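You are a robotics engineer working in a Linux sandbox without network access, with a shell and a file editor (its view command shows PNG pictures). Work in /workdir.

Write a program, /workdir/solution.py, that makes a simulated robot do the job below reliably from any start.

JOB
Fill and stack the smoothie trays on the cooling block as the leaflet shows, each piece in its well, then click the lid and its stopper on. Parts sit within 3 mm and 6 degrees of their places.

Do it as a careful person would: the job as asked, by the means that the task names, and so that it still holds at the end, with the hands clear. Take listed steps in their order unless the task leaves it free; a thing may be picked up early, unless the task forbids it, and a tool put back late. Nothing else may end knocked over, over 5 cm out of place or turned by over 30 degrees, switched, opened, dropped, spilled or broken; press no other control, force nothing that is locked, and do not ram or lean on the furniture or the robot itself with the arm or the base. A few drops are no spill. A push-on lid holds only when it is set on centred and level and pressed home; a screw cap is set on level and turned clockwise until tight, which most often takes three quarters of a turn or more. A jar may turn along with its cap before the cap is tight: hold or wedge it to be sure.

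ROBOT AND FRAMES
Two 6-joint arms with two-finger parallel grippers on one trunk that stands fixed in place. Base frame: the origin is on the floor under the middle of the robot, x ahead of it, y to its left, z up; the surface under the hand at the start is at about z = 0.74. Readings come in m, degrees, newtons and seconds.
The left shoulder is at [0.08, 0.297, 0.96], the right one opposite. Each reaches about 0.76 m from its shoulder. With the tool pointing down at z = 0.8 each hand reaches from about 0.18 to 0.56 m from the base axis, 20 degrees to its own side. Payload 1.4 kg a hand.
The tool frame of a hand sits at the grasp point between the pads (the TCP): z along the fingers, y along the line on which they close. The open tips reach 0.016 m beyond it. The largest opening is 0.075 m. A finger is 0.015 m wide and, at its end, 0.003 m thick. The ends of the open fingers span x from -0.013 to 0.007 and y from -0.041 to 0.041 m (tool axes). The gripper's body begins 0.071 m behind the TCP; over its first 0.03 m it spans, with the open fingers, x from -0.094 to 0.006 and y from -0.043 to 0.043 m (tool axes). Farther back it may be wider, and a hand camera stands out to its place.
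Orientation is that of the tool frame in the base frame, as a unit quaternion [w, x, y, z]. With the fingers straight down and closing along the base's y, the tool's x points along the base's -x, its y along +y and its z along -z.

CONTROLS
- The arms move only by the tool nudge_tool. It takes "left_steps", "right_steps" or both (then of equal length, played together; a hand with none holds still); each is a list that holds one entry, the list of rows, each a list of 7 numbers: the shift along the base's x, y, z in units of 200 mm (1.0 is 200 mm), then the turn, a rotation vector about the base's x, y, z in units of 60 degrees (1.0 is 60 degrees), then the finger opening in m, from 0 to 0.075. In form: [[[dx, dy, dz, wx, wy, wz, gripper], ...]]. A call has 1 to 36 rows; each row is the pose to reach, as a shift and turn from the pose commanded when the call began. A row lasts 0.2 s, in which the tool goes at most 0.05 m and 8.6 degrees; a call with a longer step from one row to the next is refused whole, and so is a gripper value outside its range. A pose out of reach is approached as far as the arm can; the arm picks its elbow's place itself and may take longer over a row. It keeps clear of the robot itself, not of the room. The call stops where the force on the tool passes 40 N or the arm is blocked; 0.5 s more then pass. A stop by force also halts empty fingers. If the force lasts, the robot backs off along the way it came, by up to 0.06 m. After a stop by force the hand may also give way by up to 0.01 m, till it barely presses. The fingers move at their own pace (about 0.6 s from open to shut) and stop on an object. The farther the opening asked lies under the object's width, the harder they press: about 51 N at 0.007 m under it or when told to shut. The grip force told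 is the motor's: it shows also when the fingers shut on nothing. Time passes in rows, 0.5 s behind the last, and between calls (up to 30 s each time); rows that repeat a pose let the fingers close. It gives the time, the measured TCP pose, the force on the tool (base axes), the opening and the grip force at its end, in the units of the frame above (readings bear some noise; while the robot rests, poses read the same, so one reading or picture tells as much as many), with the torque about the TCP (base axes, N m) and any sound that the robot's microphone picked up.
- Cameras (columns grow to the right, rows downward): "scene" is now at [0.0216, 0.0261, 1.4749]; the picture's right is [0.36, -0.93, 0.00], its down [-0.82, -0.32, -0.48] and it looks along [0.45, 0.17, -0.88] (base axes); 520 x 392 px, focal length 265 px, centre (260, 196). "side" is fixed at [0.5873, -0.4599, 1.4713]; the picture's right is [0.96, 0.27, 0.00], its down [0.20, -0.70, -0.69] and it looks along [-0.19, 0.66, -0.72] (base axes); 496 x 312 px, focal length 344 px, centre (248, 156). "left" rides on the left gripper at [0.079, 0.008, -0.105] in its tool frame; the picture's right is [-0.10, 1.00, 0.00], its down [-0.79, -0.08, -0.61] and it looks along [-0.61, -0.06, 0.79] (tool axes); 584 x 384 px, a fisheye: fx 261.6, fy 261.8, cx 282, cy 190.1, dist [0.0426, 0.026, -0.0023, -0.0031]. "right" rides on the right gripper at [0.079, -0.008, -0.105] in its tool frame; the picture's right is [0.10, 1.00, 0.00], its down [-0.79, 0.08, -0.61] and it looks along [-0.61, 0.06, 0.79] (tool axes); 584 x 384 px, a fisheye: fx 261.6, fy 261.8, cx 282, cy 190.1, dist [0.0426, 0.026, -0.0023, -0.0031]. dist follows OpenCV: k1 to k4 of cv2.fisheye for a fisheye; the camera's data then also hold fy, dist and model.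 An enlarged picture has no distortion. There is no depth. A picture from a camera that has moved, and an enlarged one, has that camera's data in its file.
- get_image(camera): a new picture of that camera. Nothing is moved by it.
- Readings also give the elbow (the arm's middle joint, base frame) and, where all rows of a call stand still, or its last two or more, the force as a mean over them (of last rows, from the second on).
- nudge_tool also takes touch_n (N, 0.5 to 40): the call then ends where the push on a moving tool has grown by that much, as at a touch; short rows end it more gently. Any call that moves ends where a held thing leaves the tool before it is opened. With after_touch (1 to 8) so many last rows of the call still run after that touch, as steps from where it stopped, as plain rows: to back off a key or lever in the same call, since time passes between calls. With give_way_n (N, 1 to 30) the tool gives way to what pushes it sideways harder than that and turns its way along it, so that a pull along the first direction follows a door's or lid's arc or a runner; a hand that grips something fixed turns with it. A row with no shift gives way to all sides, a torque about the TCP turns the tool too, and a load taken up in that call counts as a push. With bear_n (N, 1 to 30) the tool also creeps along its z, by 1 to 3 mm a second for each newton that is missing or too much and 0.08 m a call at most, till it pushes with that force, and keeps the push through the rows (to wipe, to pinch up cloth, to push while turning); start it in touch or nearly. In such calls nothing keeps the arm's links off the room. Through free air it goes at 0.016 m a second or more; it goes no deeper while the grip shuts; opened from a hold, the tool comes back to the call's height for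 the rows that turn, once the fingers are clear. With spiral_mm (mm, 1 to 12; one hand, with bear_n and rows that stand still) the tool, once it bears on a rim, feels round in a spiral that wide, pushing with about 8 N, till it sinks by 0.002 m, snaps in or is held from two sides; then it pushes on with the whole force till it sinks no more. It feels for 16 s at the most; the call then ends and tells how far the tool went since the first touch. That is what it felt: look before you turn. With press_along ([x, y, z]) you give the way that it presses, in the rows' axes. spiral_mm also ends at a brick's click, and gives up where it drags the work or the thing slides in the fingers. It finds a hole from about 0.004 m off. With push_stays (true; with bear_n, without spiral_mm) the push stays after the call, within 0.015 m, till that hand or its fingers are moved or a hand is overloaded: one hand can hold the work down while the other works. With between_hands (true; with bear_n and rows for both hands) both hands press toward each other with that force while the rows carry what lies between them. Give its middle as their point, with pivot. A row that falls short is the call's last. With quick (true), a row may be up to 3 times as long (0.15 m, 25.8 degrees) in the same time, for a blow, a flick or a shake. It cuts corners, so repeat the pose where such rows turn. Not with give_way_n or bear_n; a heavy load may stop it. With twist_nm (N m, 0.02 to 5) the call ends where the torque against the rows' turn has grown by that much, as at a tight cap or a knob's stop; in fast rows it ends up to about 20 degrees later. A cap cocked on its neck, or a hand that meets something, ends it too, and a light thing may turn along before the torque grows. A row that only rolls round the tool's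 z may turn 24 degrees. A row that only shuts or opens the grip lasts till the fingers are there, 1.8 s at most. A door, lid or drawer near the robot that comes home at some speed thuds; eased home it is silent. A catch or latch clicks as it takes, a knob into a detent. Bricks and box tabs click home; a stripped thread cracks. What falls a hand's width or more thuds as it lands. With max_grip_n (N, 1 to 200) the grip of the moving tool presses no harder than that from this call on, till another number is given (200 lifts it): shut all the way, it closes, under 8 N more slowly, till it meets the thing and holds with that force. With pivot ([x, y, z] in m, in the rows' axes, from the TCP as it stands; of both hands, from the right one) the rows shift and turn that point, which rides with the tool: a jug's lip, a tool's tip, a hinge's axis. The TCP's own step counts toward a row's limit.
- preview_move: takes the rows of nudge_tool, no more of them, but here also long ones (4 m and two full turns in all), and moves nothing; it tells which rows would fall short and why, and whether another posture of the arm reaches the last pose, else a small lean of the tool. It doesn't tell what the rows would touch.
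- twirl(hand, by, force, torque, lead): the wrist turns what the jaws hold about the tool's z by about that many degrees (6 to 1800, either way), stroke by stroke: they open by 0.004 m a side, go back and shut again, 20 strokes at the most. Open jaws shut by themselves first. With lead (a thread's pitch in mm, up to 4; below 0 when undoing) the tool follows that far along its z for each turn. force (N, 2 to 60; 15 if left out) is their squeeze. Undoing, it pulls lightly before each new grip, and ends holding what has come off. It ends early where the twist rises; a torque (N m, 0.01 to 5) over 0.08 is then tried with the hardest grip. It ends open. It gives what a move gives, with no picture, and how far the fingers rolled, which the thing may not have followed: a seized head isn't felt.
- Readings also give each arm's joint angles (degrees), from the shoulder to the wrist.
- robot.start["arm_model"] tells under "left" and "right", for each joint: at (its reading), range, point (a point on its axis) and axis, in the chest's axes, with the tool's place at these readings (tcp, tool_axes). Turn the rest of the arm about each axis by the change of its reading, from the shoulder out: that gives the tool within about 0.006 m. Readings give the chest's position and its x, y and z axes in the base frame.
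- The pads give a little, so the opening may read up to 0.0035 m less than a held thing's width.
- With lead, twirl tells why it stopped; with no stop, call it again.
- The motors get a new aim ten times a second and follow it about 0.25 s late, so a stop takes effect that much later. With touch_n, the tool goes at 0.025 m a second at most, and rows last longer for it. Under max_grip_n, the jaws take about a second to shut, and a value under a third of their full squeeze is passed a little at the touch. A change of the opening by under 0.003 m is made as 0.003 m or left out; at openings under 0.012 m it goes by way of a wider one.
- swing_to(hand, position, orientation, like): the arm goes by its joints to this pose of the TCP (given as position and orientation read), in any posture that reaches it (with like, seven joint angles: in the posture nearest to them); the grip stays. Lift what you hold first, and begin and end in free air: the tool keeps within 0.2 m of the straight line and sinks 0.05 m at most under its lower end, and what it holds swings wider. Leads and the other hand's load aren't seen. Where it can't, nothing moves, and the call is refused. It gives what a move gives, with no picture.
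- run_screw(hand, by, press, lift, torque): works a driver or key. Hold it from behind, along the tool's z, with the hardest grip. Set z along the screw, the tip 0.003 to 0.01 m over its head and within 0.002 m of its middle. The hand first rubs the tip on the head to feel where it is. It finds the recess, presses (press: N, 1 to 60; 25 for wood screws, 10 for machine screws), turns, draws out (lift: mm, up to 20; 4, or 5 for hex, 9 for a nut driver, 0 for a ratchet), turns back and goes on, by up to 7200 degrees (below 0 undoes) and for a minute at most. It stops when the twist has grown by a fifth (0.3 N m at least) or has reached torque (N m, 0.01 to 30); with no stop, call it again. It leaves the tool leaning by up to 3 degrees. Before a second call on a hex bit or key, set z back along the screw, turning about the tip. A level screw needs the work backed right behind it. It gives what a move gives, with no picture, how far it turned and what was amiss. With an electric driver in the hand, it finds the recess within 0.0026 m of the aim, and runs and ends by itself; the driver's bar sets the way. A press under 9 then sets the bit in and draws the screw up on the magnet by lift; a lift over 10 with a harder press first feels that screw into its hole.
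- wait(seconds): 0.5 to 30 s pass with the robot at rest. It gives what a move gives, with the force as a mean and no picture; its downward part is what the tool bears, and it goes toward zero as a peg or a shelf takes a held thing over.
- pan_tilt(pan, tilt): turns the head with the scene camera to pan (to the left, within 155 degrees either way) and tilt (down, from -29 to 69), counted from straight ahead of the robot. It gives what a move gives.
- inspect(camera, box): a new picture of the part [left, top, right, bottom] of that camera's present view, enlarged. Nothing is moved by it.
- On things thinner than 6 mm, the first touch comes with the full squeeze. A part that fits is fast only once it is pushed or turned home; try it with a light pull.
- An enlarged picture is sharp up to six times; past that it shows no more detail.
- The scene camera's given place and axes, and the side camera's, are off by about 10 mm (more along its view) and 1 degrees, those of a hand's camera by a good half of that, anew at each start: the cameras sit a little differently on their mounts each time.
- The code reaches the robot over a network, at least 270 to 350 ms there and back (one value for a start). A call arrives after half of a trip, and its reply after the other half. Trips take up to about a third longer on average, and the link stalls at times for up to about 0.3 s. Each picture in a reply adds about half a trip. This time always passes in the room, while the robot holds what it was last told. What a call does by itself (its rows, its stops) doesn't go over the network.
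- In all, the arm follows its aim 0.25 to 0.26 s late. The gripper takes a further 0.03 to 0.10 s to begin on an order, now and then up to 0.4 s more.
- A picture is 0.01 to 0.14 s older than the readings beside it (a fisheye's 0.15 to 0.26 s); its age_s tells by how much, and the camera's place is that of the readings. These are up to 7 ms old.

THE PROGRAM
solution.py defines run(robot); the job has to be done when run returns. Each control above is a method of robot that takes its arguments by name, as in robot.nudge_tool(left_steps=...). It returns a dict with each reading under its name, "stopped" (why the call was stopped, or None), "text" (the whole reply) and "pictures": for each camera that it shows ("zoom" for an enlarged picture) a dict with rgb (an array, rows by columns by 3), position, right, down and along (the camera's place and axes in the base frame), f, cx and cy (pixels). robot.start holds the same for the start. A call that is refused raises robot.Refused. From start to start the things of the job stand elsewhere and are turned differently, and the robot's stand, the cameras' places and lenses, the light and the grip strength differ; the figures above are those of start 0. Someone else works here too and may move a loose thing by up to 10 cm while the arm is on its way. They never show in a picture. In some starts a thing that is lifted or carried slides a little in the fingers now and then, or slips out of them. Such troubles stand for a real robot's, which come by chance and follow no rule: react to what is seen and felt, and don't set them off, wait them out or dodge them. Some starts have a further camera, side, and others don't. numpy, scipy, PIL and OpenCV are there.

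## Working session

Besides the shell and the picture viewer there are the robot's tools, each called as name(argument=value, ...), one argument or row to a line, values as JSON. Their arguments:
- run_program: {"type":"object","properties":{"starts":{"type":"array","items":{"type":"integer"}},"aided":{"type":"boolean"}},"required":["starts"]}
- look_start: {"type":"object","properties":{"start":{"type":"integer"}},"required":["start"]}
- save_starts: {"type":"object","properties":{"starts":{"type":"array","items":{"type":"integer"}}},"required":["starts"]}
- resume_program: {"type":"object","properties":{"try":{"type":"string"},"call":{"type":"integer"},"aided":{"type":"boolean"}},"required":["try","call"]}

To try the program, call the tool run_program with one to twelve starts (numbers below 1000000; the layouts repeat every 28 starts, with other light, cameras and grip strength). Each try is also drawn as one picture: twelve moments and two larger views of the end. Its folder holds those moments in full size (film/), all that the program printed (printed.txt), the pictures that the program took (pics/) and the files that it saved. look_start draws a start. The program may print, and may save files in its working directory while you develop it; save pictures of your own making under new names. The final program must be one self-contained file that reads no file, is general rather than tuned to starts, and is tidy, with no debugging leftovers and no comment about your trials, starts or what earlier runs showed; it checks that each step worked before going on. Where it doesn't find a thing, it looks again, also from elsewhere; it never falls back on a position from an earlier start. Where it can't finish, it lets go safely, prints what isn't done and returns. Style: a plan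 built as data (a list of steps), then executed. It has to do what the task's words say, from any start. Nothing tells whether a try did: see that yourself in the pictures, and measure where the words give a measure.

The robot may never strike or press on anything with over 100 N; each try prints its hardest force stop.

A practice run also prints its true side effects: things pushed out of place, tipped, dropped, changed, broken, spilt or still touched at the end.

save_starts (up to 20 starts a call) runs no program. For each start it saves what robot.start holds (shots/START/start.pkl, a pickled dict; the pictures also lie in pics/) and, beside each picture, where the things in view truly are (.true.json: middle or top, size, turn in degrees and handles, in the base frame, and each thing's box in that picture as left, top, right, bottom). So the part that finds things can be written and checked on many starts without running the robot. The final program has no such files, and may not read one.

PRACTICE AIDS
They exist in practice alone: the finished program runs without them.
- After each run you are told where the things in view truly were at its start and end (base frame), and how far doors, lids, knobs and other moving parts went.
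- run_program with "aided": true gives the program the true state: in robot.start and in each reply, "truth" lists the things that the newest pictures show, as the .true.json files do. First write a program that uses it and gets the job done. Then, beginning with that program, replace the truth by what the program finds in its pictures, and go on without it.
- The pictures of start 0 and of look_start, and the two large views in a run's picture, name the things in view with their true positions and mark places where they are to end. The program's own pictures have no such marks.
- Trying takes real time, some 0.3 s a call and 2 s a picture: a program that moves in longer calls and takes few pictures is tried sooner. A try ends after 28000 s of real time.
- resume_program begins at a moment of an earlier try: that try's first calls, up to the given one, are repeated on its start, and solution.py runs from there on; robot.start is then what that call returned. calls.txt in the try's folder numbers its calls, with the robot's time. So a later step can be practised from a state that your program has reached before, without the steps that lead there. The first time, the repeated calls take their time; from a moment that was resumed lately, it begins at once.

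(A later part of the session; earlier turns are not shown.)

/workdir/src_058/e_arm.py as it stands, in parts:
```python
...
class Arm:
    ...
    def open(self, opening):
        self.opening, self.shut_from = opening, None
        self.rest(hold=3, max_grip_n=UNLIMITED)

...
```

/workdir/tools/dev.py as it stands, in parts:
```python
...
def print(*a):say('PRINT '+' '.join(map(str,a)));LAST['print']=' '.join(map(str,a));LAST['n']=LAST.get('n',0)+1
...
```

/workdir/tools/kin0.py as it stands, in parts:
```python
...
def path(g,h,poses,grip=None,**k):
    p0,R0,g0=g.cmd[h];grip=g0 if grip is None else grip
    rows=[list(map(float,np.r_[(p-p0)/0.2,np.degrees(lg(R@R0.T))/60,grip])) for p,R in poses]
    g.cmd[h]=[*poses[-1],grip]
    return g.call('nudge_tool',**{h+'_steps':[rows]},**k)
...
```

```bash
cd /workdir
ls runs/059_start14009 runs/059_start14009/film; ls runs/059_start14009/pics | wc -l; ls runs/059_start14009/pics | head -8; cat src/f_room.py | sed -n 1,215p
```

```text
runs/059_start14009:
calls.txt
film
film.png
pics
printed.txt
solution.py

runs/059_start14009/film:
00_0s.png
01_45s.png
02_101s.png
03_208s.png
04_331s.png
05_511s.png
06_700s.png
07_871s.png
08_1081s.png
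09_1482s.png
10_1835s.png
11_2234s.png
974
000_left.json
000_left.png
000_right.json
000_right.png
000_scene.json
000_scene.png
000_side.json
000_side.png

# ---------------------------------------------------------------- finding things

SURE, LIKELY = 0.42, 0.35
IN_A_WELL = freedom(0.004, 0.3, 10, 0.0003)

# The lid's single outline tells its distance poorly, so its height is taken from what it lies on or is held by.
LID_TOPS = (TABLE_Z + LID_HEIGHT, USUAL_TOP["lid"], USUAL_TOP["block"] + sum(RISE.values()))
KNOWN_HEIGHT = 0.00005


@dataclass(eq=False)
class Thing:
    """support: how well the pictures bear its pose out; 0 where the pose is only reckoned."""
    kind: str
    pose: np.ndarray
    support: float = 0.0

    @property
    def place(self):
        return self.pose[:3, 3]

    @property
    def middle(self):
        return transform(self.pose, SHAPES[self.kind].middle)


def small_things(view, kinds, z, table_edge, expected=False):
    """The patches in a view that have the colour and about the outline of a small part with its middle at height z.

    A part that is expected there may be half hidden. Else the stopper has to stand alone, unlike a patch in a cloth's pattern.
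    """
    height, width = view.hidden.shape
    pixels = np.stack(np.meshgrid(np.arange(width), np.arange(height)), -1)
    points, usable = view.on_plane(pixels, z), ~view.hidden & (view.on_plane(pixels, TABLE_Z)[..., 0] > table_edge)
    scale = view.scale(points[height // 2, width // 2])
    tone = chroma(cv2.GaussianBlur(view.rgb, (0, 0), min(0.0013 * scale, 2.5))) - view.cast
    rival = np.min([colour_distance(tone, colour) for colour in ("grey", "wood")], 0).clip(0, 1.7)
    found = []
    for kind in kinds:
        shape, clearing = SHAPES[kind], 0.022 if kind == "stopper" and not expected else 0.008
        like = (colour_distance(tone, shape.colour) < rival) & usable
        density = cv2.GaussianBlur(like.astype(np.float32), (0, 0), 0.007 * scale)
        peaks = (density == ndimage.maximum_filter(density, int(0.025 * scale) | 1)) & (density > 0.4) & (density < 0.99)
        patch = points[like]
        for centre in points[peaks]:
            for _ in range(3):
                near = patch[norm(patch - centre, axis=1) < 1.2 * shape.radius + 0.003]
                centre = near.mean(0) if len(near) else centre
            if len(near) < 10 or view.shows(view.project(around(centre, 0.012))).mean() < (0.55 if expected else 1):
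                continue
            along = np.linalg.eigh(np.cov(near[:, :2].T))[1][:, 1]
            pose = level(centre - shape.middle, np.arctan2(along[1], along[0]))
            covered = view.cover(shape.solids, pose)
            nearby = (norm(patch - centre, axis=1) < shape.radius + clearing).sum()
            overlap = (covered & like).sum() / (nearby + (covered & ~like).sum() - 0.5 * expected * (covered & view.hidden).sum())
            if overlap > 0.25:
                found.append(Thing(kind, pose, overlap))
    return found


def distinct(things):
    kept = []
    for thing in sorted(things, key=support_of, reverse=True):
        if all(norm(thing.place - other.place) > 0.019 for other in kept):
            kept.append(thing)
    return kept


def drop_of(kind, poses):
    """How far a part's lowest point lies under its origin."""
    return -(poses[..., 2, :3] @ np.vstack(BODIES[kind]).T).min(-1)


def well_seat(tray_pose, well, kind):
    return tray_pose @ frame((*WELLS[well], WELL_FLOOR_Z + drop_of(kind, np.eye(4))))


def around(place, radius):
    return circle(radius, 0, count=12)[0] + place


def apart(kind, pose, other):
    """How far a part's outskirts move between two poses."""
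    shift, spin = difference(pose, other)
    return norm(shift) + SHAPES[kind].radius * norm(spin)


def resting_pose(views, thing, floors, may_lie_flat):
    """Fit a small part, lying flat on one of the floors if the pictures allow that, else toppled or leaning."""
    kind, shape = thing.kind, SHAPES[thing.kind]

    def best(places, turns, floors, loose, reach):
        starts = [frame(views[0].on_plane(views[0].project(place), floor + drop_of(kind, axes) + axes[2, :3] @ shape.middle), axes[:3, :3])
                  @ frame(-shape.middle) for place, axes, floor in product(places, turns, floors)]
        return max((fit(views, shape, start, loose, reach, slack=0.003) for start in starts), key=support_of)

    upright = turn(Z, yaw_of(thing.pose))
    flat = best([thing.middle], [upright], floors, freedom(0.01, 0.3, 20, 0.002 if kind == "stopper" else 0.0007), 0.008)
    if may_lie_flat and flat.support > (0.66 if len(floors) == 1 else 0.72):
        return flat
    places = [thing.middle, transform(flat.pose, shape.middle)]
    sides = [upright @ turn(Z, yaw * DEG) @ turn(X, tilt * DEG)
             for yaw, tilt in product(range(0, 360, 24 if kind in ROUND else 180), TOPPLED_REST[kind])]
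    toppled = best(places, sides, [np.mean(floors)], freedom(0.005, 3, 15, 0.001 + np.std(floors)), 0.006)
    if not may_lie_flat:
        return toppled
    slopes = upright @ frame(axes=rotation([0 * X, *around(0, 25 * DEG)[::3]]))
    leaning = best(places[1:], [*slopes, thing.pose, toppled.pose], [min(floors) + 0.002], freedom(0.005, 12, 20, 0.003), 0.005)
    doubts = [(flat, 0), (toppled, 0.045), (leaning, 0.16 if len(floors) == 1 else 0.07)]
    return max(doubts, key=lambda entry: entry[0].support - entry[1])[0]


def flat_pose(view, kind, guesses):
    """Fit the block, a tray or the lid from some rough poses that lie near each other, leaning if need be."""
    shape, near = SHAPES[kind], freedom(0.01, 3, 3, 0.015)
    found = max((fit([view], shape, guess, near, 0.008) for guess in guesses), key=support_of)
    for spin in around(0, 14 * DEG)[::3] @ guesses[0][:3, :3].T:
        if found.support < 0.55:
            leaning = fit([view], shape, moved(guesses[0], spin=spin), freedom(0.02, 10, 8), 0.02)
            found = max(found, leaning, key=support_of)
    for _ in range(2):
        found = max(found, fit([view], shape, found.pose, near, 0.008), key=support_of)
    for z in LID_TOPS if kind == "lid" else ():
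        if np.abs(corner_heights(found.pose) - z).max() < 0.004:
            lying = level(view.on_plane(view.project(found.pose[:3, 3]), z), yaw_of(found.pose))
            return found._replace(pose=fit([view], shape, lying, freedom(0.002, 0.1, 1, KNOWN_HEIGHT), 0.003).pose)
    return found


def holder_in(view, board):
    """The stopper's wooden ring, told from the wooden board by its dark hole."""
    cell = 0.001
    rgb, points = from_above(view, board[:3, 3], 0.17, BOARD_Z + 0.008, cell)
    radii = norm(np.mgrid[-13:14, -13:14], axis=0)
    ring = ((radii > 6.5) & (radii < 10.8)).astype(np.float32)
    match = np.pad(cv2.matchTemplate(rgb.mean(-1), ring, cv2.TM_CCOEFF_NORMED), 13)
    match *= cv2.blur(view.likeness(rgb, "wood"), (15, 15)) > 0.5
    best = np.unravel_index(match.argmax(), match.shape)
    return [Thing("holder", level(points[best] - 0.004 * Z), match[best])] if match[best] > 0.45 else []


def corner_heights(pose):
    return transform(pose, box((*-RIM_HALF, 0), (*RIM_HALF, 0)))[..., 2]


def nested(thing, base):
    """Whether a tray lies level in the rim of the part below it."""
    offset = inv(base.pose @ frame(RISE[thing.kind] * Z)) @ thing.pose
    return np.abs(corner_heights(offset)).max() < 0.0025 and norm(offset[:2, 3]) < 0.12


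class Room:
    """What stands where on the table, as the head camera sees it."""

    def __init__(self, robot):
        self.robot, self.camera = robot, Camera(robot, "scene")
        self.things, self.stacked = [], ["block"]
        self.board, self.overview, self.stack_view = None, None, None
        self.misalignment, self.relays, self.phantoms = np.eye(4), [], []
        self.turn_head(*HEAD_POSES[0])

    def turn_head(self, pan, tilt):
        self.robot.pan_tilt(pan=pan, tilt=tilt)
        self.head = camera_pose(self.robot.get_image(camera="scene")["pictures"]["scene"])

    @property
    def eye(self):
        return self.head @ self.misalignment

    def look(self, points):
        return self.camera.look(self.eye, points)

    def without_leaflet(self, view):
        """Blank out the leaflet in a view, since its pictures look like the parts."""
        view.hidden = view.cover(LEAFLET[3:], frame(self.board[:3, 3]))
        return view

    def without_walls(self, view, place):
        """Blank out those walls of the stack that stand between a view's camera and a place."""
        pose = self.top.pose
        eye, spot = transform(inv(pose), [view.pose[:3, 3], place])
        for axis, side in product((0, 1), (1, -1)):
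            if (side * eye[axis] > RIM_HALF[axis]) != (side * spot[axis] > RIM_HALF[axis]):
                low = np.r_[-RIM_HALF, TABLE_Z - pose[2, 3]]
                low[axis] = RIM_HALF[axis] - WALL
                view.hidden |= view.cover([tile * [side, side, 1] for tile in tiles(low, (*RIM_HALF, 0.0015))], pose)
        return view

    def all(self, *kinds):
        return [thing for thing in self.things if thing.kind in kinds]

    def the(self, kind):
        if not self.all(kind):
            raise Setback(f"the {kind} is not in sight")
        return self.all(kind)[0]

    @property
    def top(self):
        return self.the(self.stacked[-1])

    def level_camera(self):
        """Correct the camera's height and tilt so that the rims lie level at their known heights."""
        rims = self.all("block", *TRAYS)
        corners = transform(np.array([rim.pose for rim in rims]), box((*-RIM_HALF, 0), (*RIM_HALF, 0)))
        heights = np.array([[USUAL_TOP[rim.kind]] for rim in rims])

        def correction(values):
            return moved(self.eye, values[0] * Z, (*values[1:], 0)) @ inv(self.eye)

        def errors(values):
            return (transform(correction(values), corners)[..., 2] - heights).ravel() / 0.0005

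        values = np.zeros(3)
        for loss in ("soft_l1", "cauchy"):
```

View /workdir/runs/059_start14009/film.png

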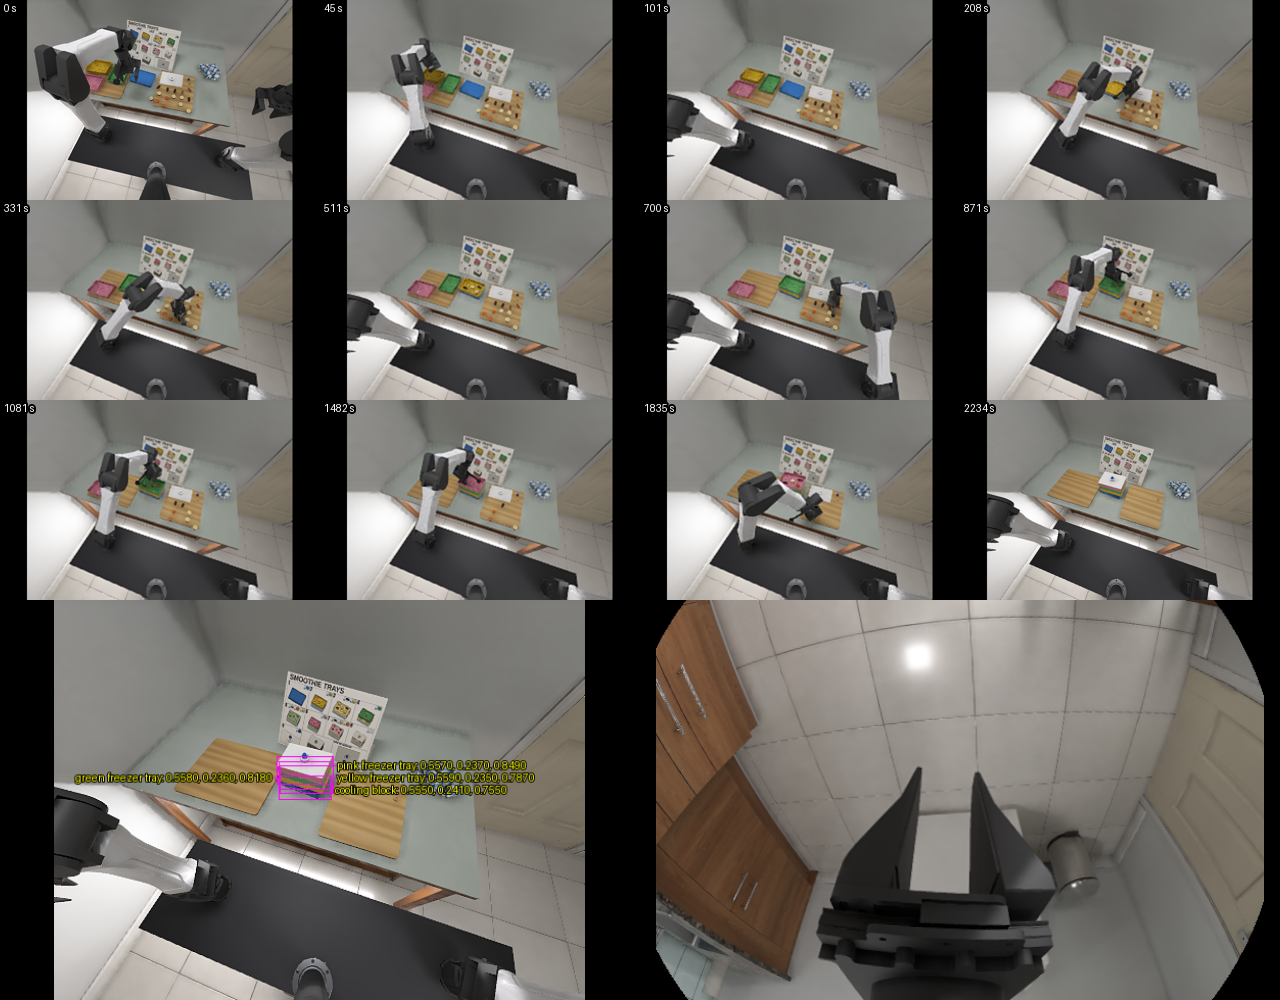

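```bash
cd /workdir; sed -n 215,400p src/f_room.py; d=runs/059_start14009; ls $d/pics | sed -n '9,30p' | tr '\n' ' '; f=$(ls $d/pics/*zoom.json | sed -n 40p); echo $f; cat $f | tr -d ' \n' | cut -c1-600; grep -v "nudge_tool$\|inspect$\|swing_to$" $d/calls.txt | head -20
```

```text
        for loss in ("soft_l1", "cauchy"):
            values = least_squares(errors, values, loss=loss, x_scale=0.01).x
        self.misalignment = inv(self.head) @ correction(values) @ self.eye
        self.things = []

    def flat_guesses(self, kind, view):
        """Rough poses for the block, a tray or the lid, the likeliest first."""
        shape, stack_z = SHAPES[kind], USUAL_TOP["block"] + sum(RISE[part] for part in {kind, *self.stacked})
        guesses = [thing.pose for thing in self.all(kind)]
        if kind == "lid":
            guesses += [pose for top in self.all(self.stacked[-1]) for pose in lid_guesses(view, top.place, 0.22, stack_z)]
            guesses += [] if kind in self.stacked else lid_guesses(view, (0.45, 0.1), 0.5, USUAL_TOP[kind])
        else:
            depth = BLOCK_HEIGHT if kind == "block" else TRAY_HEIGHT
            for z in {stack_z} if kind in self.stacked else {stack_z, USUAL_TOP[kind]}:
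                guesses += [match_box(view, pixels, z, depth)[0] for pixels in blobs(view.mask(shape.colour))[:2]]

        def merit(found):
            return found.support * view.shows(view.project(samples(view, shape, found.pose)[0])).mean()

        rough = [fit([view], shape, guess, freedom(0.01, 1.5, 5, 0.006), 0.012) for guess in guesses]
        return [found.pose for found in sorted(rough, key=merit, reverse=True) if merit(found) > 0.1]

    def find_flat(self, kind, view):
        """Find the block, a tray or the lid in a view, and refine it in a closer one unless it stands as before."""
        known = self.all(kind)
        if known and known[0].support:
            again = fit([view], SHAPES[kind], known[0].pose, freedom(0.003, 0.1, 2, 0.0003), 0.004)
            if again.support > 0.3 and apart(kind, again.pose, known[0].pose) < 0.0015:
                return known
        guesses = self.flat_guesses(kind, view)
        for guess in guesses[:2]:
            close = self.without_leaflet(self.look(around(guess[:3, 3], 0.125)))
            found = flat_pose(close, kind, [guess] + [other for other in guesses if 0 < norm((other - guess)[:3, 3]) < 0.02])
            if found.support > 0.4:
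                half_turn = any(found.pose[:3, 0] @ thing.pose[:3, 0] < 0 for thing in known)
                return [Thing(kind, found.pose @ turn(Z, np.pi * half_turn), found.support)]
        return []

    def find_board(self):
        """Find the board that holds the pieces."""
        rgb, points = from_above(self.overview, (0.5, 0.0), 0.45, BOARD_Z, 0.003)
        wood = ndimage.binary_closing(self.overview.likeness(rgb, "wood") > 0.5)
        patches = [patch for patch in blobs(wood) if len(patch) > 2000]
        if patches:
            patch = min(patches, key=lambda patch: patch[:, 1].mean())
            centre, sides, degrees = cv2.minAreaRect(points[patch[:, 1], patch[:, 0], :2].astype(np.float32))
            if self.board is None or norm(np.sort(sides)[::-1] - 2 * BOARD_HALF) < 0.012:
                self.board = level((*centre, BOARD_Z), (degrees + 90 * (sides[0] < sides[1])) * DEG)
        if self.board is None:
            raise Setback("the board with the pieces is not in sight")

    @property
    def boards(self):
        """The poses and half sizes of the pieces' board and of the trays' board beside it."""
        return [(self.board, BOARD_HALF), (moved(self.board, TRAY_BOARD_OFFSET), TRAY_BOARD_HALF)]

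    @property
    def table_edge(self):
        return self.board[0, 3] - BOARD_HALF[0] - BOARD_TO_TABLE_EDGE

    def floors(self, place):
        """The heights of the surfaces that a small part at this place may rest on."""
        heights = [TABLE_Z]
        slabs = [(pose, half, 0) for pose, half in self.boards]
        slabs += [(thing.pose, RIM_HALF, FLOOR_Z[thing.kind]) for thing in self.all(*FLOOR_Z)]
        slabs += [(lid.pose, -0.015, KNOB_HEIGHT - 0.003) for lid in self.all("lid")]
        for pose, half, floor in slabs:
            local = transform(inv(pose), place)[:2]
            inside = (half - np.abs(local)).min()
            if inside > -0.035:
                heights = heights * int(inside < 0.015) + [transform(pose, (*local, floor))[2]]
        return [height for height in heights if abs(height + 0.01 - place[2]) < 0.035] or heights

    def top_up(self, pose):
        """Of a piece's two look-alike poses the one whose top faces up or, if it is toppled, the way that it fell."""
        fall = self.board[:3, :2] @ (transform(inv(self.board), pose[:3, 3])[:2] / BOARD_HALF) ** 5
        for place, way in self.relays:
            fall = way if norm(place - pose[:3, 3]) < 0.03 else fall
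        return pose @ turn(X, np.pi * (pose[:3, 2] @ (fall if tilt_of(pose) > TOPPLED else Z) < 0))

    def find_small(self, view, expected=False):
        """The small parts in a view, other than those on the stack; less is made of one that a hand looked for in vain."""
        top, hidden = self.top, view.hidden
        view.hidden = (hidden | view.cover(LEAFLET[int(expected):], frame(self.board[:3, 3]))
                       | view.cover([box((*-RIM_HALF - 0.002, TABLE_Z - top.place[2]), (*RIM_HALF + 0.002, 0))], top.pose))
        found, view.hidden = small_things(view, SMALL, BOARD_Z + 0.008, self.table_edge, expected), hidden
        for thing in found:
            height = np.mean(self.floors(thing.place)).clip(0, BOARD_Z + LID_HEIGHT) + drop_of(thing.kind, thing.pose)
            thing.pose[:3, 3] = view.on_plane(view.project(thing.place), height)
            in_vain = sum(kind == thing.kind and norm(place - thing.place) < 0.025 for kind, place in self.phantoms)
            thing.support -= max(thing.support - LIKELY, 0) * (1 - 0.35 ** in_vain)
        return found

    def spotted(self, view, thing):
        """How far from its supposed place a view shows a small part, if it shows it near there."""
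        found = small_things(view, [thing.kind], thing.middle[2], self.table_edge, expected=True)
        near = [other for other in found if norm(other.middle - thing.middle) < 0.021]
        return distinct(near)[0].middle - thing.middle if near else None

    def find_on_stack(self, view):
        """The pose of the stack's top in a view, and the small parts on it: those in a well, and any that show beside them."""
        top, found = self.top, []
        again = fit([view], SHAPES[top.kind], top.pose, freedom(0.003, 1, 2, KNOWN_HEIGHT if top.kind == "lid" else None), 0.004)
        pose = again.pose if again.support > 0.25 else top.pose
        view.hidden = hidden = view.hidden | ~view.cover([box((*-RIM_HALF + WALL, 0), (*RIM_HALF - WALL, 0))], pose)
        for well in WELLS if top.kind in TRAYS else ():
            middle = transform(pose, around((*WELLS[well], WELL_FLOOR_Z + 0.012), 0.005))
            kind = min(PIECES, key=lambda kind: np.median(view.unlikeness(view.sample(view.project(middle)[None]), kind)))
            piece = fit([view], SHAPES[kind], well_seat(pose, well, kind), IN_A_WELL, 0.005)
            if piece.support > LIKELY and well.startswith("long") == (kind in LONG):
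                found.append(Thing(kind, piece.pose, 1 + piece.support))
        seated = view.cover([transform(thing.pose, 1.12 * BODIES[thing.kind][0]) for thing in found])
        view.hidden, kinds = hidden | seated, {"block": (), "lid": ("stopper",)}.get(top.kind, PIECES)
        found += small_things(view, kinds, pose[2, 3] + FLOOR_Z[top.kind] + 0.009, self.table_edge, expected=True)
        view.hidden = hidden
        return pose, found

    def on_stack(self, thing):
        local = transform(inv(self.top.pose), thing.place)
        return (np.abs(local[:2]) < RIM_HALF).all() and local[2] > WELL_FLOOR_Z

    def sits(self, kind, seat, leeway=1.0):
        """Whether a piece of this kind lies flat in its seat on top of the stack; in doubt a closer look decides."""
        def fits(view):
            found = fit([view], SHAPES[kind], seat, IN_A_WELL, 0.005)
            shift, spin = np.divide(difference(found.pose, seat), leeway)
            return found.support > 0.38 / leeway and norm(shift) < 0.0021 and (kind in ROUND or abs(spin[2]) < 8 * DEG)

        there = any(norm(thing.place - seat[:3, 3]) < 0.012 for thing in self.all(kind))
        return there and (fits(self.stack_view) or fits(self.look(around(seat[:3, 3], 0.03))))

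    def follow_stack(self):
        """Find the top of the stack again, and move along with it what is known to lie on it."""
        top = self.top
        for found in self.find_flat(top.kind, self.look(around(top.place, 0.25))):
            motion, top.support = found.pose @ inv(top.pose), found.support
            for thing in list(filter(self.on_stack, self.things)):
                thing.pose = motion @ thing.pose

    def survey_flats(self, clicked=()):
        """Find the trays, the lid and the top of the stack; the arms have to be out of the way."""
        view = self.overview = self.look(box((0.24, -0.4, TABLE_Z), (0.75, 0.84, BOARD_Z + TRAY_HEIGHT)))
        if self.board is None:
            pixels = view.project(TABLE_FRONT)
            view.cast = self.camera.cast = commonest_tone(chroma(view.sample(pixels[None])[0][view.shows(pixels)]), view.cast)
        self.find_board()
        self.without_leaflet(view)
        flats = [thing for kind in RISE if kind not in self.stacked for thing in self.find_flat(kind, view)]
        top = [Thing(thing.kind, thing.pose) for thing in self.all(self.stacked[-1])]
        over = [thing for thing, base in product(flats, top) if norm(thing.place - base.place) < 0.1]
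        if over and (nested(over[0], top[0]) if over[0].kind in TRAYS else over[0].kind in clicked):
            self.stacked.append(over[0].kind)
            self.things = flats
        else:
            self.things = flats + (top if over else self.find_flat(self.stacked[-1], view) or top)

    def survey_small(self):
        """Find the pieces, the stopper and its holder: on the board, and wherever else one seems to lie."""
        found = [thing for thing in distinct(self.find_small(self.overview)) if thing.support > LIKELY]
        views = [self.look(box((-0.13, -0.2, 0), (0.13, 0.2, 0)) + self.board[:3, 3] + ahead * X) for ahead in (-0.09, 0.11)]
        holders = [holder for view in views for holder in holder_in(view, self.board)]
        for place in [thing.place for thing in found] + [place for place, _ in self.relays[-1:]]:
            if not any(view.shows(view.project(around(place, 0.02))).all() for view in views):
                views.append(self.look(around(place, 0.13)))
        for thing in found:
            thing.support *= 0.6
        self.stack_view = self.look(around(self.top.place - 0.01 * Z, 0.115))
        self.top.pose, on_stack = self.find_on_stack(self.stack_view)
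        found += holders + [thing for view in views for thing in self.find_small(view)] + on_stack
        self.things += distinct([thing for thing in found if thing.support > LIKELY])

    def search(self, kind):
        """Look for a part all over the table, patch by patch and with the head turned other ways."""
        best = []
        for pan, tilt in HEAD_POSES[::-1]:
            self.turn_head(pan, tilt)
            found = []
            for left, top in product((0, 150, 300), (30, 180)) if kind in SMALL else ():
                found += self.find_small(self.camera.enlarge(self.eye, (left, top, left + 220, top + 166)))
            if kind not in SMALL:
                found += self.find_flat(kind, self.without_leaflet(self.camera.enlarge(self.eye, (0, 0, 520, 392))))
            best = distinct([thing for thing in found if thing.kind == kind and thing.support > SURE])[:1] or best
        return best
002_scene.json 002_scene.png 011_zoom.json 011_zoom.png 015_zoom.json 015_zoom.png 016_zoom.json 016_zoom.png 017_zoom.json 017_zoom.png 018_zoom.json 018_zoom.png 019_zoom.json 019_zoom.png 020_zoom.json 020_zoom.png 021_zoom.json 021_zoom.png 023_zoom.json 023_zoom.png 024_zoom.json 024_zoom.png runs/059_start14009/pics/076_zoom.json
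{"position":[0.027,0.0238,1.479],"right":[0.3102,-0.9507,0.0],"down":[-0.8067,-0.2633,-0.5291],"along":[0.503,0.1641,-0.8486],"f":1290.7,"cx":-484.1,"cy":240.8,"age_s":0.026}
1 1.3 s pan_tilt
2 1.6 s get_image
```

```bash
cd /workdir; cat > tools/t50.py <<'E'
from t19 import *
import json,os
def zooms(d):
    out=[]
    for f in sorted(glob.glob(f'/workdir/runs/{d}/pics/*_zoom.json'),key=lambda s:int(os.path.basename(s).split('_')[0])):
        j=json.load(open(f));j['n']=int(os.path.basename(f).split('_')[0]);j['file']=f[:-4]+'png';j['head']=j['position'][2]>1.4;out.append(j)
    return out
def load(j):return dict(j,rgb=cv2.imread(j['file'])[...,::-1].copy())
def proj(j,p):
    v=np.atleast_2d(p)-j['position'];return np.c_[v@j['right'],v@j['down']]/(v@j['along'])[:,None]*j['f']+[j['cx'],j['cy']]
def sheet(ims,cols,out='/workdir/v/a.png'):
    h=max(i.shape[0] for i in ims);w=max(i.shape[1] for i in ims);S=np.zeros((h*-(-len(ims)//cols),w*cols,3),np.uint8)
    for k,i in enumerate(ims):S[k//cols*h:k//cols*h+i.shape[0],k%cols*w:k%cols*w+i.shape[1]]=i
    cv2.imwrite(out,S)
def tile(j,scale=.5):
    im=cv2.resize(cv2.imread(j['file']),None,fx=scale,fy=scale,interpolation=cv2.INTER_AREA);cv2.putText(im,str(j['n']),(3,14),0,.5,(0,0,0),3);cv2.putText(im,str(j['n']),(3,14),0,.5,(0,255,255),1);return im
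def stackviews(d,place):
    Z_=[j for j in zooms(d) if j['head']];out=[]
    for j in Z_:
        u=proj(j,place)[0];sc=j['f']/norm(np.subtract(place,j['position']))
        if 1300<sc<2400 and abs(u[0]-260)<70 and abs(u[1]-210)<110:out.append(j)
    return out
E
tools/r <<'E'
from t50 import *
S=stackviews('059_start14009',(.555,.24,.79));print(len(S),[j['n'] for j in S])
sheet([tile(j,.5) for j in S[:36]],6)
E
```

```text
66 [21, 28, 34, 58, 77, 84, 105, 113, 134, 140, 179, 184, 209, 214, 251, 256, 293, 298, 330, 336, 374, 379, 396, 403, 420, 426, 456, 485, 525, 526, 527, 564, 606, 643, 644, 645, 686, 687, 688, 724, 761, 766, 802, 807, 821, 827, 845, 849, 887, 915, 938, 965, 1011, 1050, 1085, 1089, 1126, 1130, 1159, 1175, 1180, 1196, 1200, 1228, 1267, 1271]
```

View /workdir/v/a.png

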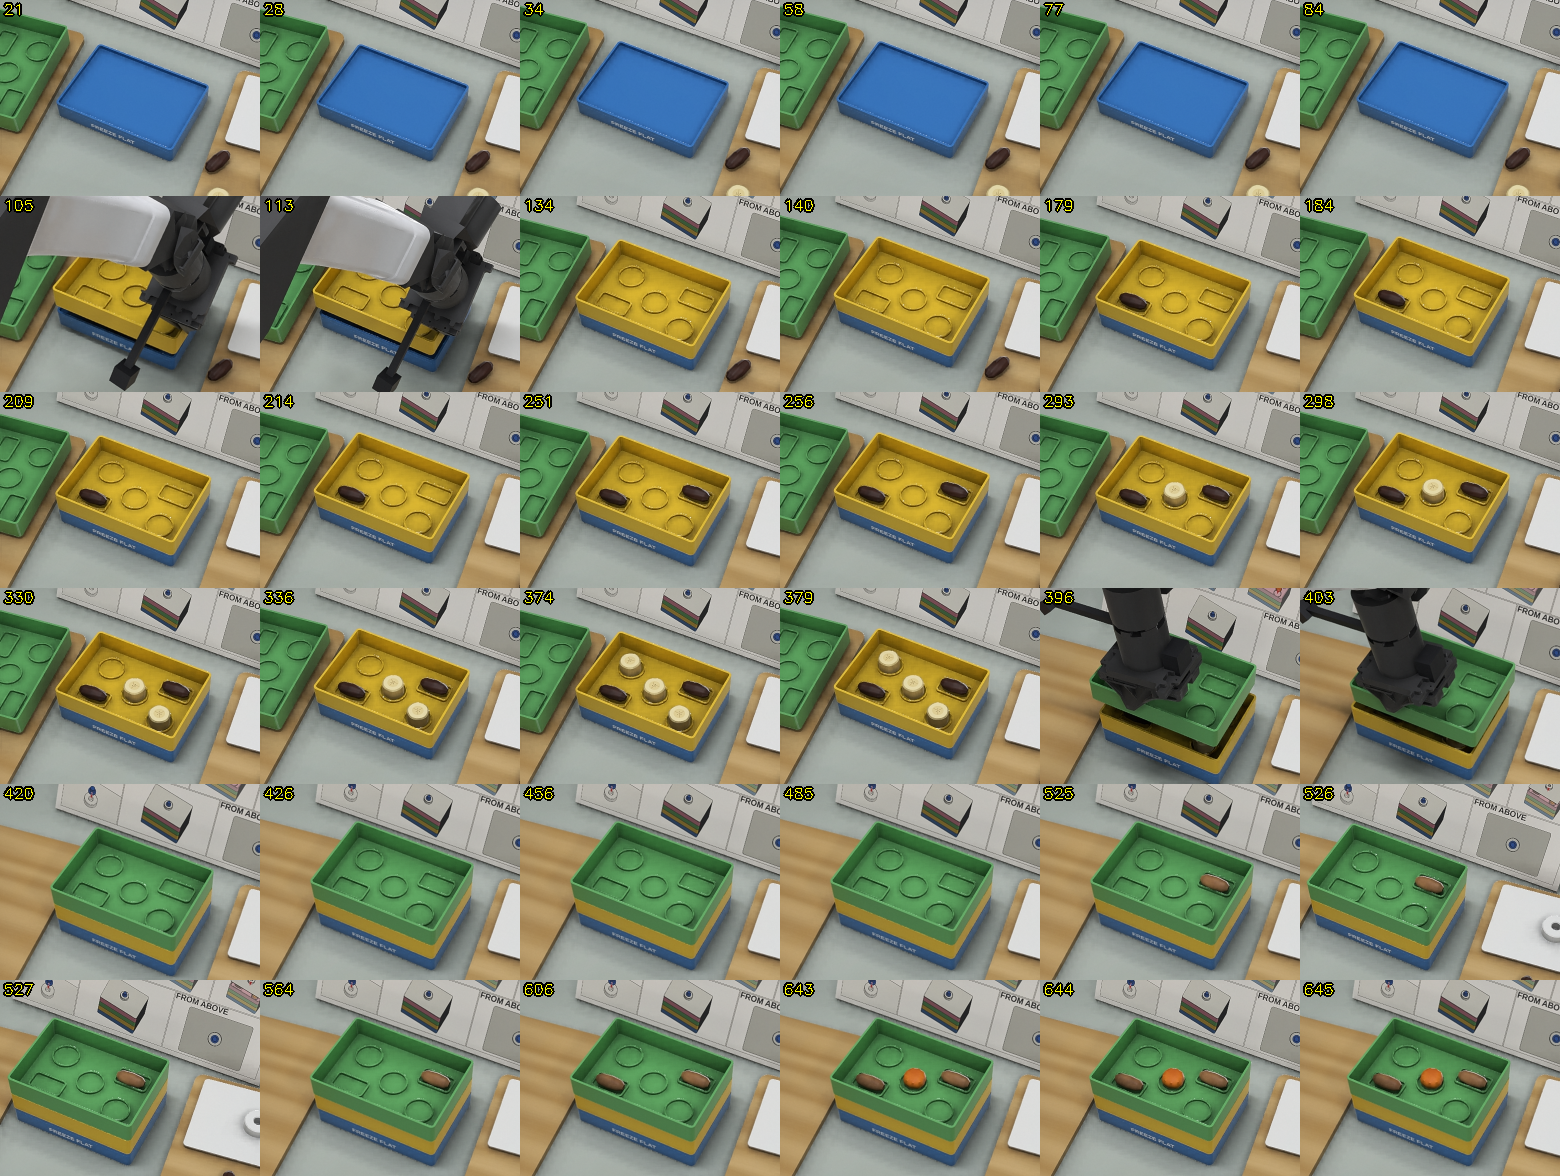

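```bash
cd /workdir; tools/r <<'E'
from t50 import *
S=stackviews('059_start14009',(.555,.24,.79))
sheet([tile(j,.5) for j in S[36:]],6)
E
```

```text
(no output)
```

View /workdir/v/a.png

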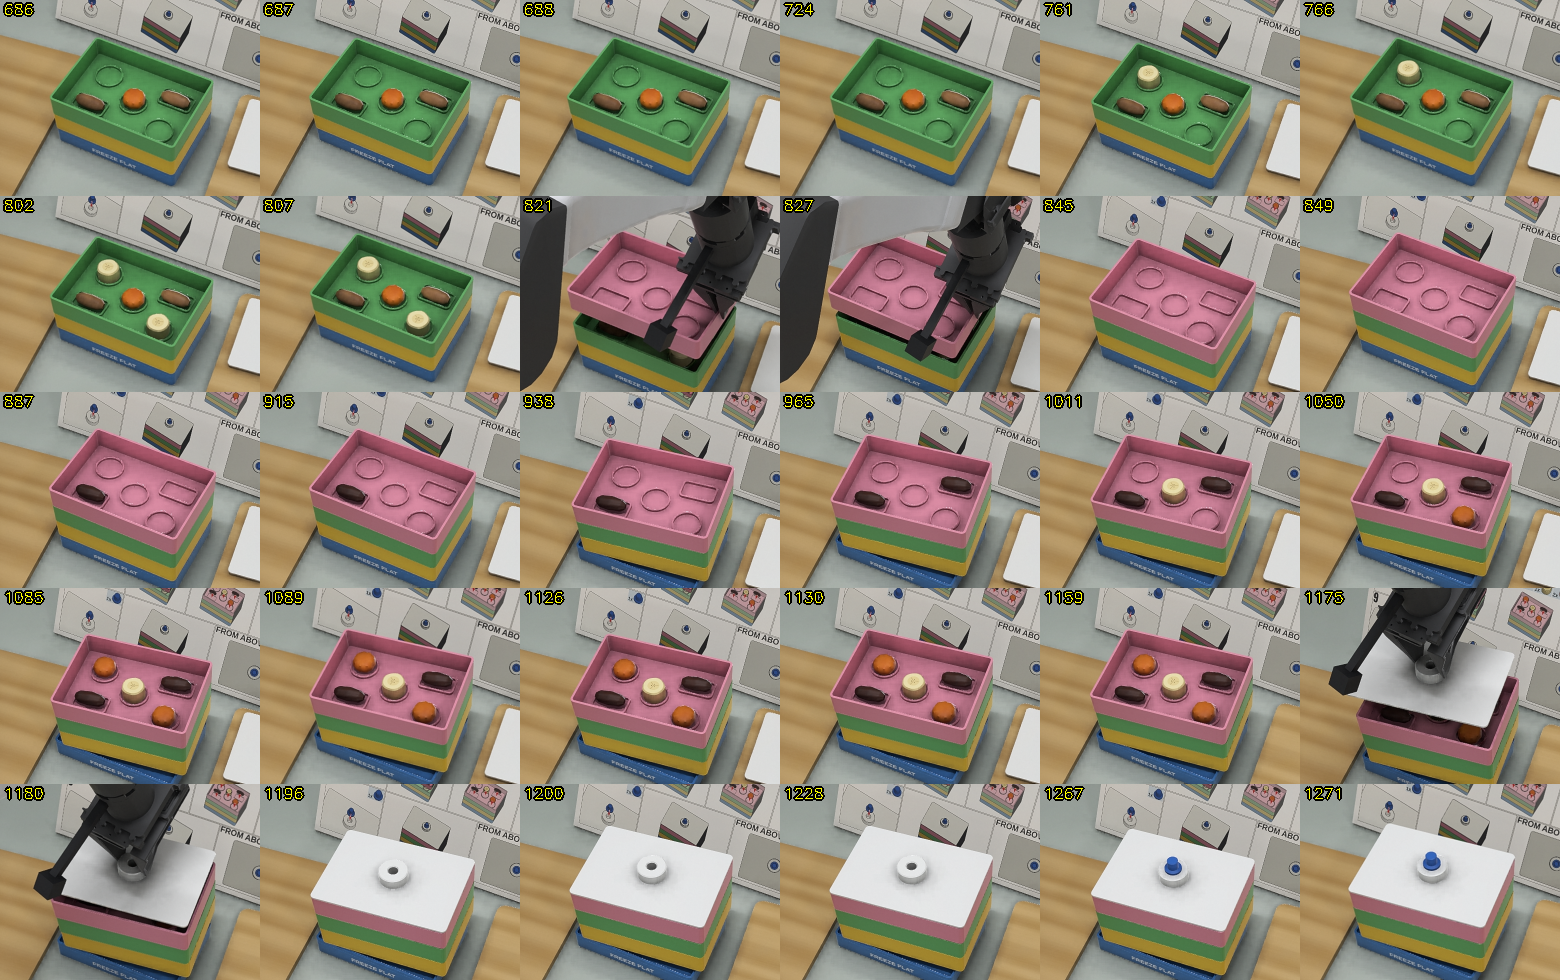

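```bash
cd /workdir; tools/r <<'E'
from t50 import *
S=[j for j in zooms('059_start14009') if 910<=j['n']<=966]
for j in S:print(j['n'],j['head'],np.round(j['position'],3),np.round(j['along'],2),round(j['f']))
sheet([tile(j,.6) for j in S],5)
E
sed -n '835,890p' runs/059_start14009/calls.txt | awk '{printf "%s:%s:%s ",$1,$2,substr($4,1,5)}'
```

```text
911 True [0.03 0.02 1.48] [ 0.5   0.16 -0.85] 324
912 True [0.03 0.02 1.48] [ 0.5   0.16 -0.85] 913
913 True [0.03 0.02 1.48] [ 0.5   0.16 -0.85] 1059
914 True [0.03 0.02 1.48] [ 0.5   0.16 -0.85] 1291
915 True [0.03 0.02 1.48] [ 0.5   0.16 -0.85] 1291
916 True [0.03 0.02 1.48] [ 0.5   0.16 -0.85] 1283
920 False [0.32 0.06 0.86] [ 0.49 -0.75 -0.45] 882
931 False [0.32 0.06 0.85] [ 0.5  -0.71 -0.5 ] 1055
934 False [0.46 0.19 0.95] [ 0.82 -0.36 -0.44] 414
937 True [0.03 0.02 1.48] [ 0.5   0.16 -0.85] 851
938 True [0.03 0.02 1.48] [ 0.5   0.16 -0.85] 1291
941 False [0.47 0.21 0.95] [ 0.89 -0.13 -0.43] 282
942 False [0.47 0.21 0.95] [ 0.89 -0.13 -0.43] 1080
946 False [0.47 0.21 0.92] [ 0.89 -0.11 -0.45] 282
947 False [0.47 0.21 0.92] [ 0.89 -0.11 -0.45] 1088
952 False [0.47 0.21 0.91] [ 0.89 -0.11 -0.44] 282
953 False [0.47 0.21 0.91] [ 0.89 -0.11 -0.44] 1088
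961 True [0.03 0.02 1.48] [ 0.5   0.16 -0.85] 324
962 True [0.03 0.02 1.48] [ 0.5   0.16 -0.85] 913
963 True [0.03 0.02 1.48] [ 0.5   0.16 -0.85] 1059
964 True [0.03 0.02 1.48] [ 0.5   0.16 -0.85] 1291
965 True [0.03 0.02 1.48] [ 0.5   0.16 -0.85] 1283
966 True [0.03 0.02 1.48] [ 0.5   0.16 -0.85] 1291
835:1525.9:nudge 836:1527.6:nudge 837:1529.0:nudge 838:1531.6:nudge 839:1531.9:inspe 840:1536.0:nudge 841:1537.1:swing 842:1537.5:inspe 843:1540.7:nudge 844:1543.3:nudge 845:1544.9:nudge 846:1547.6:nudge 847:1553.9:nudge 848:1554.2:inspe 849:1554.8:inspe 850:1555.3:inspe 851:1555.9:inspe 852:1556.4:inspe 853:1557.6:inspe 854:1565.5:nudge 855:1566.5:swing 856:1566.9:inspe 857:1570.3:nudge 858:1573.8:nudge 859:1575.8:nudge 860:1577.0:nudge 861:1578.7:nudge 862:1580.1:nudge 863:1581.8:nudge 864:1583.4:nudge 865:1584.8:nudge 866:1587.5:nudge 867:1587.8:inspe 868:1592.7:nudge 869:1593.7:swing 870:1594.0:inspe 871:1596.3:nudge 872:1600.8:nudge 873:1601.1:inspe 874:1601.8:inspe 875:1606.6:nudge 876:1607.7:swing 877:1608.0:inspe 878:1608.5:inspe 879:1611.8:nudge 880:1614.0:nudge 881:1616.0:nudge 882:1616.4:inspe 883:1616.9:inspe 884:1619.4:nudge 885:1621.4:nudge 886:1623.5:nudge 887:1625.5:nudge 888:1625.8:inspe 889:1626.4:inspe 890:1628.4:nudge 
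```

View /workdir/v/a.png

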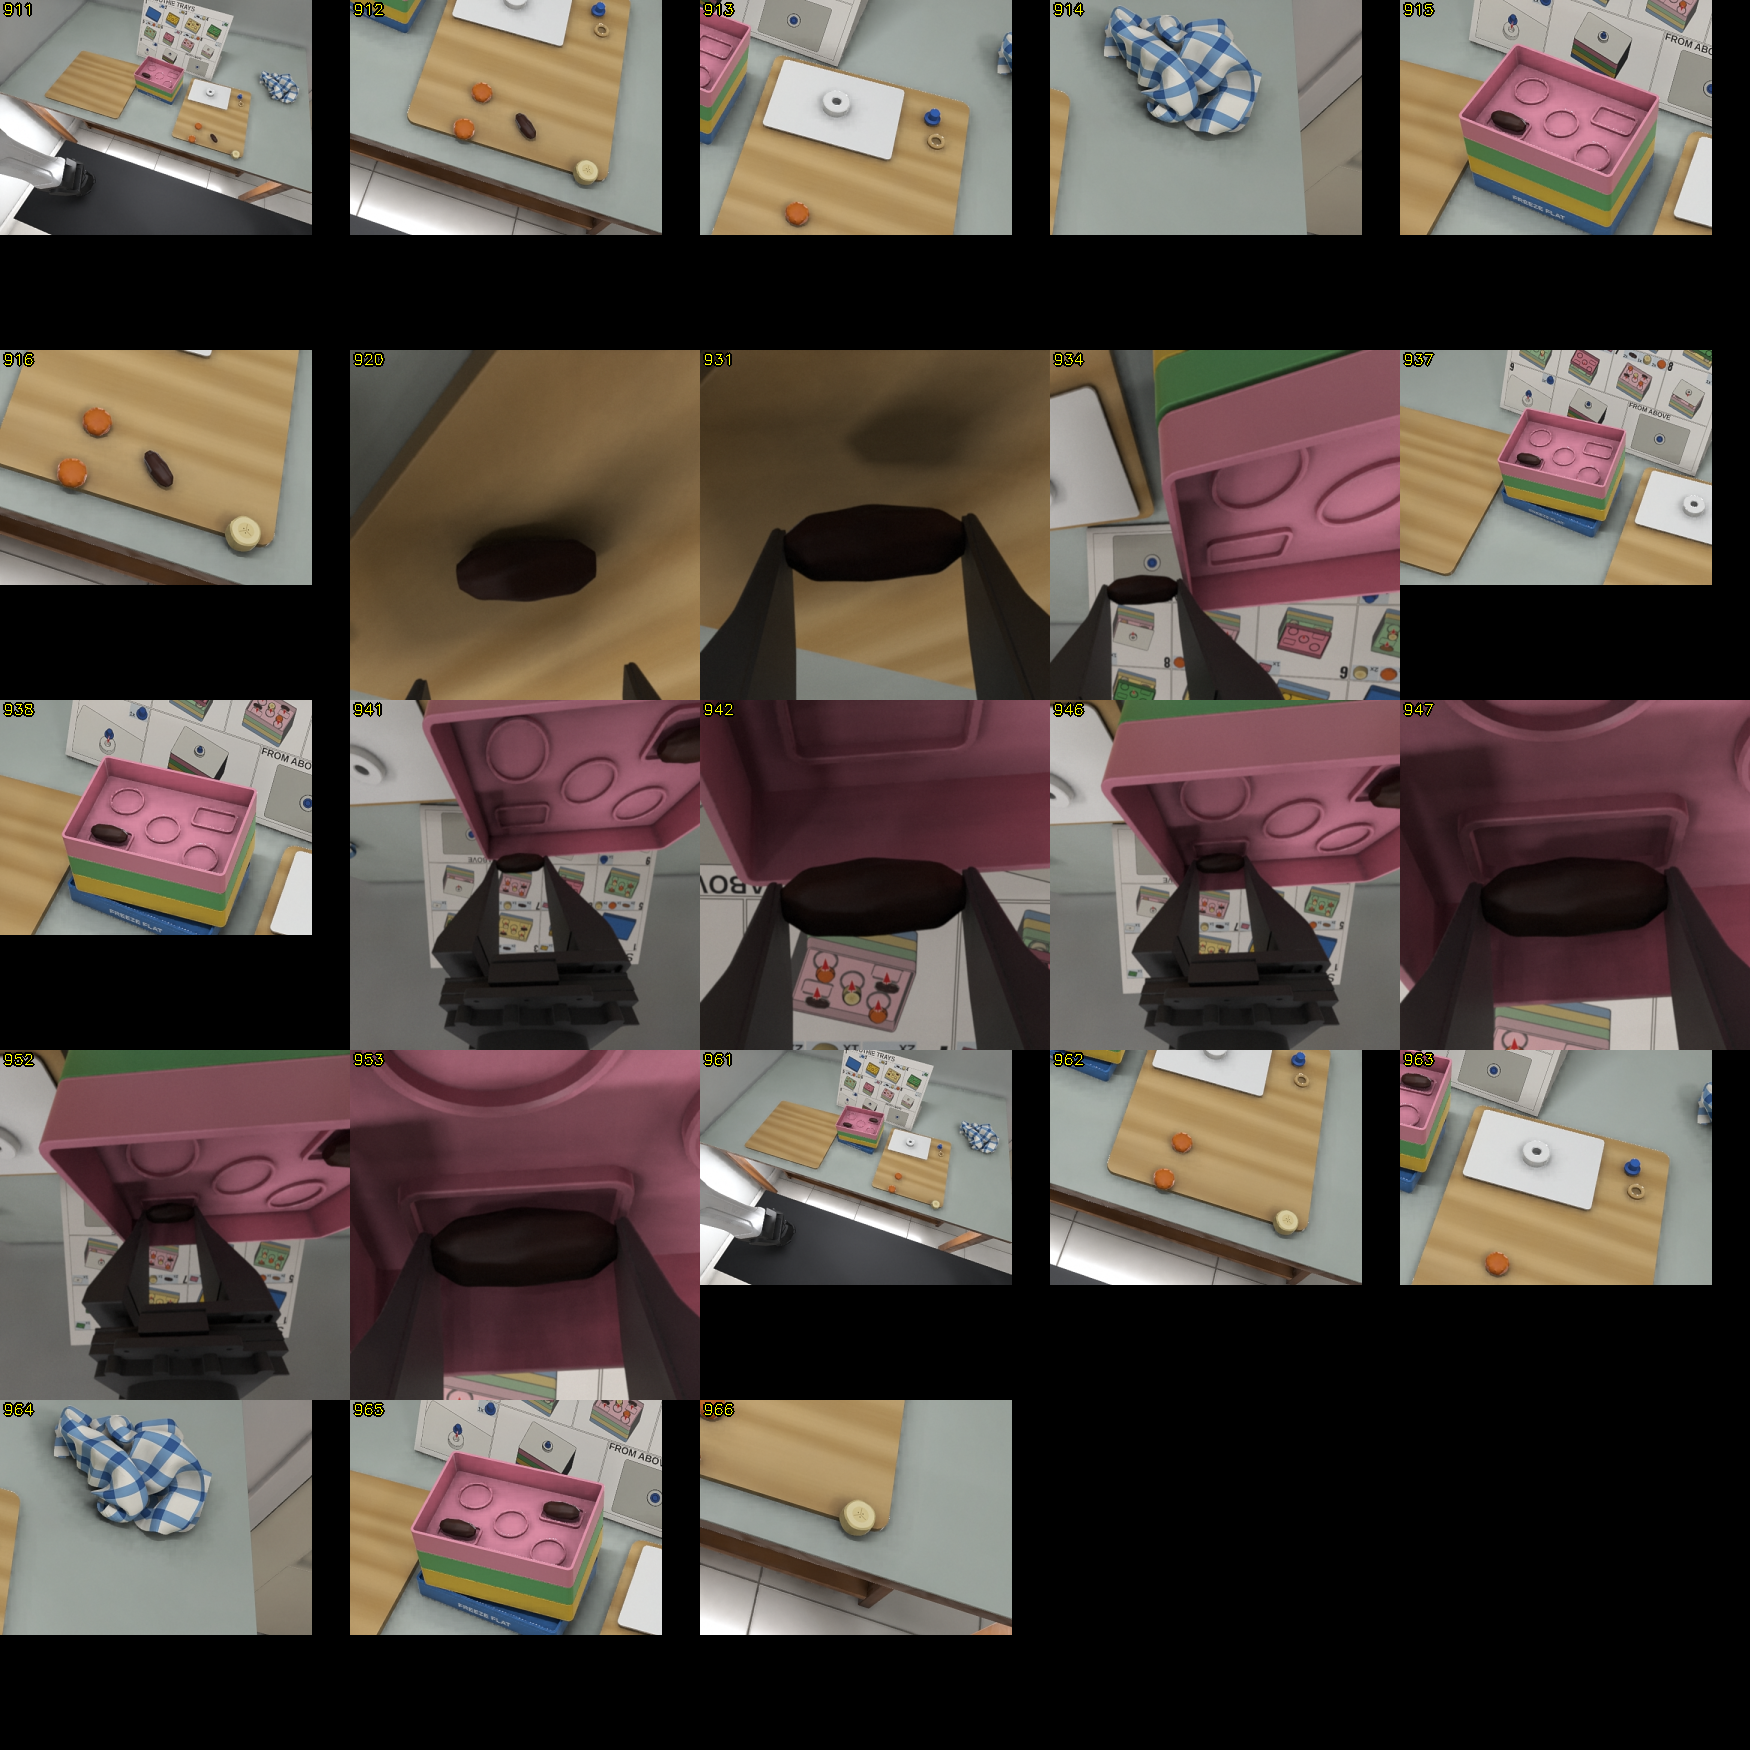

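```bash
cd /workdir; cat > solution.py <<'E'
def run(robot):
    print(robot.start["text"][:900])
    robot.pan_tilt(pan=18, tilt=58)
    reply = robot.get_image(camera="scene")
    for thing in reply.get("truth") or []:
        if thing["size"][0] > 0.1:
            print(thing["name"], thing["centre"], thing["yaw"], thing["tilt"])
E
```

```text
(no output)
```

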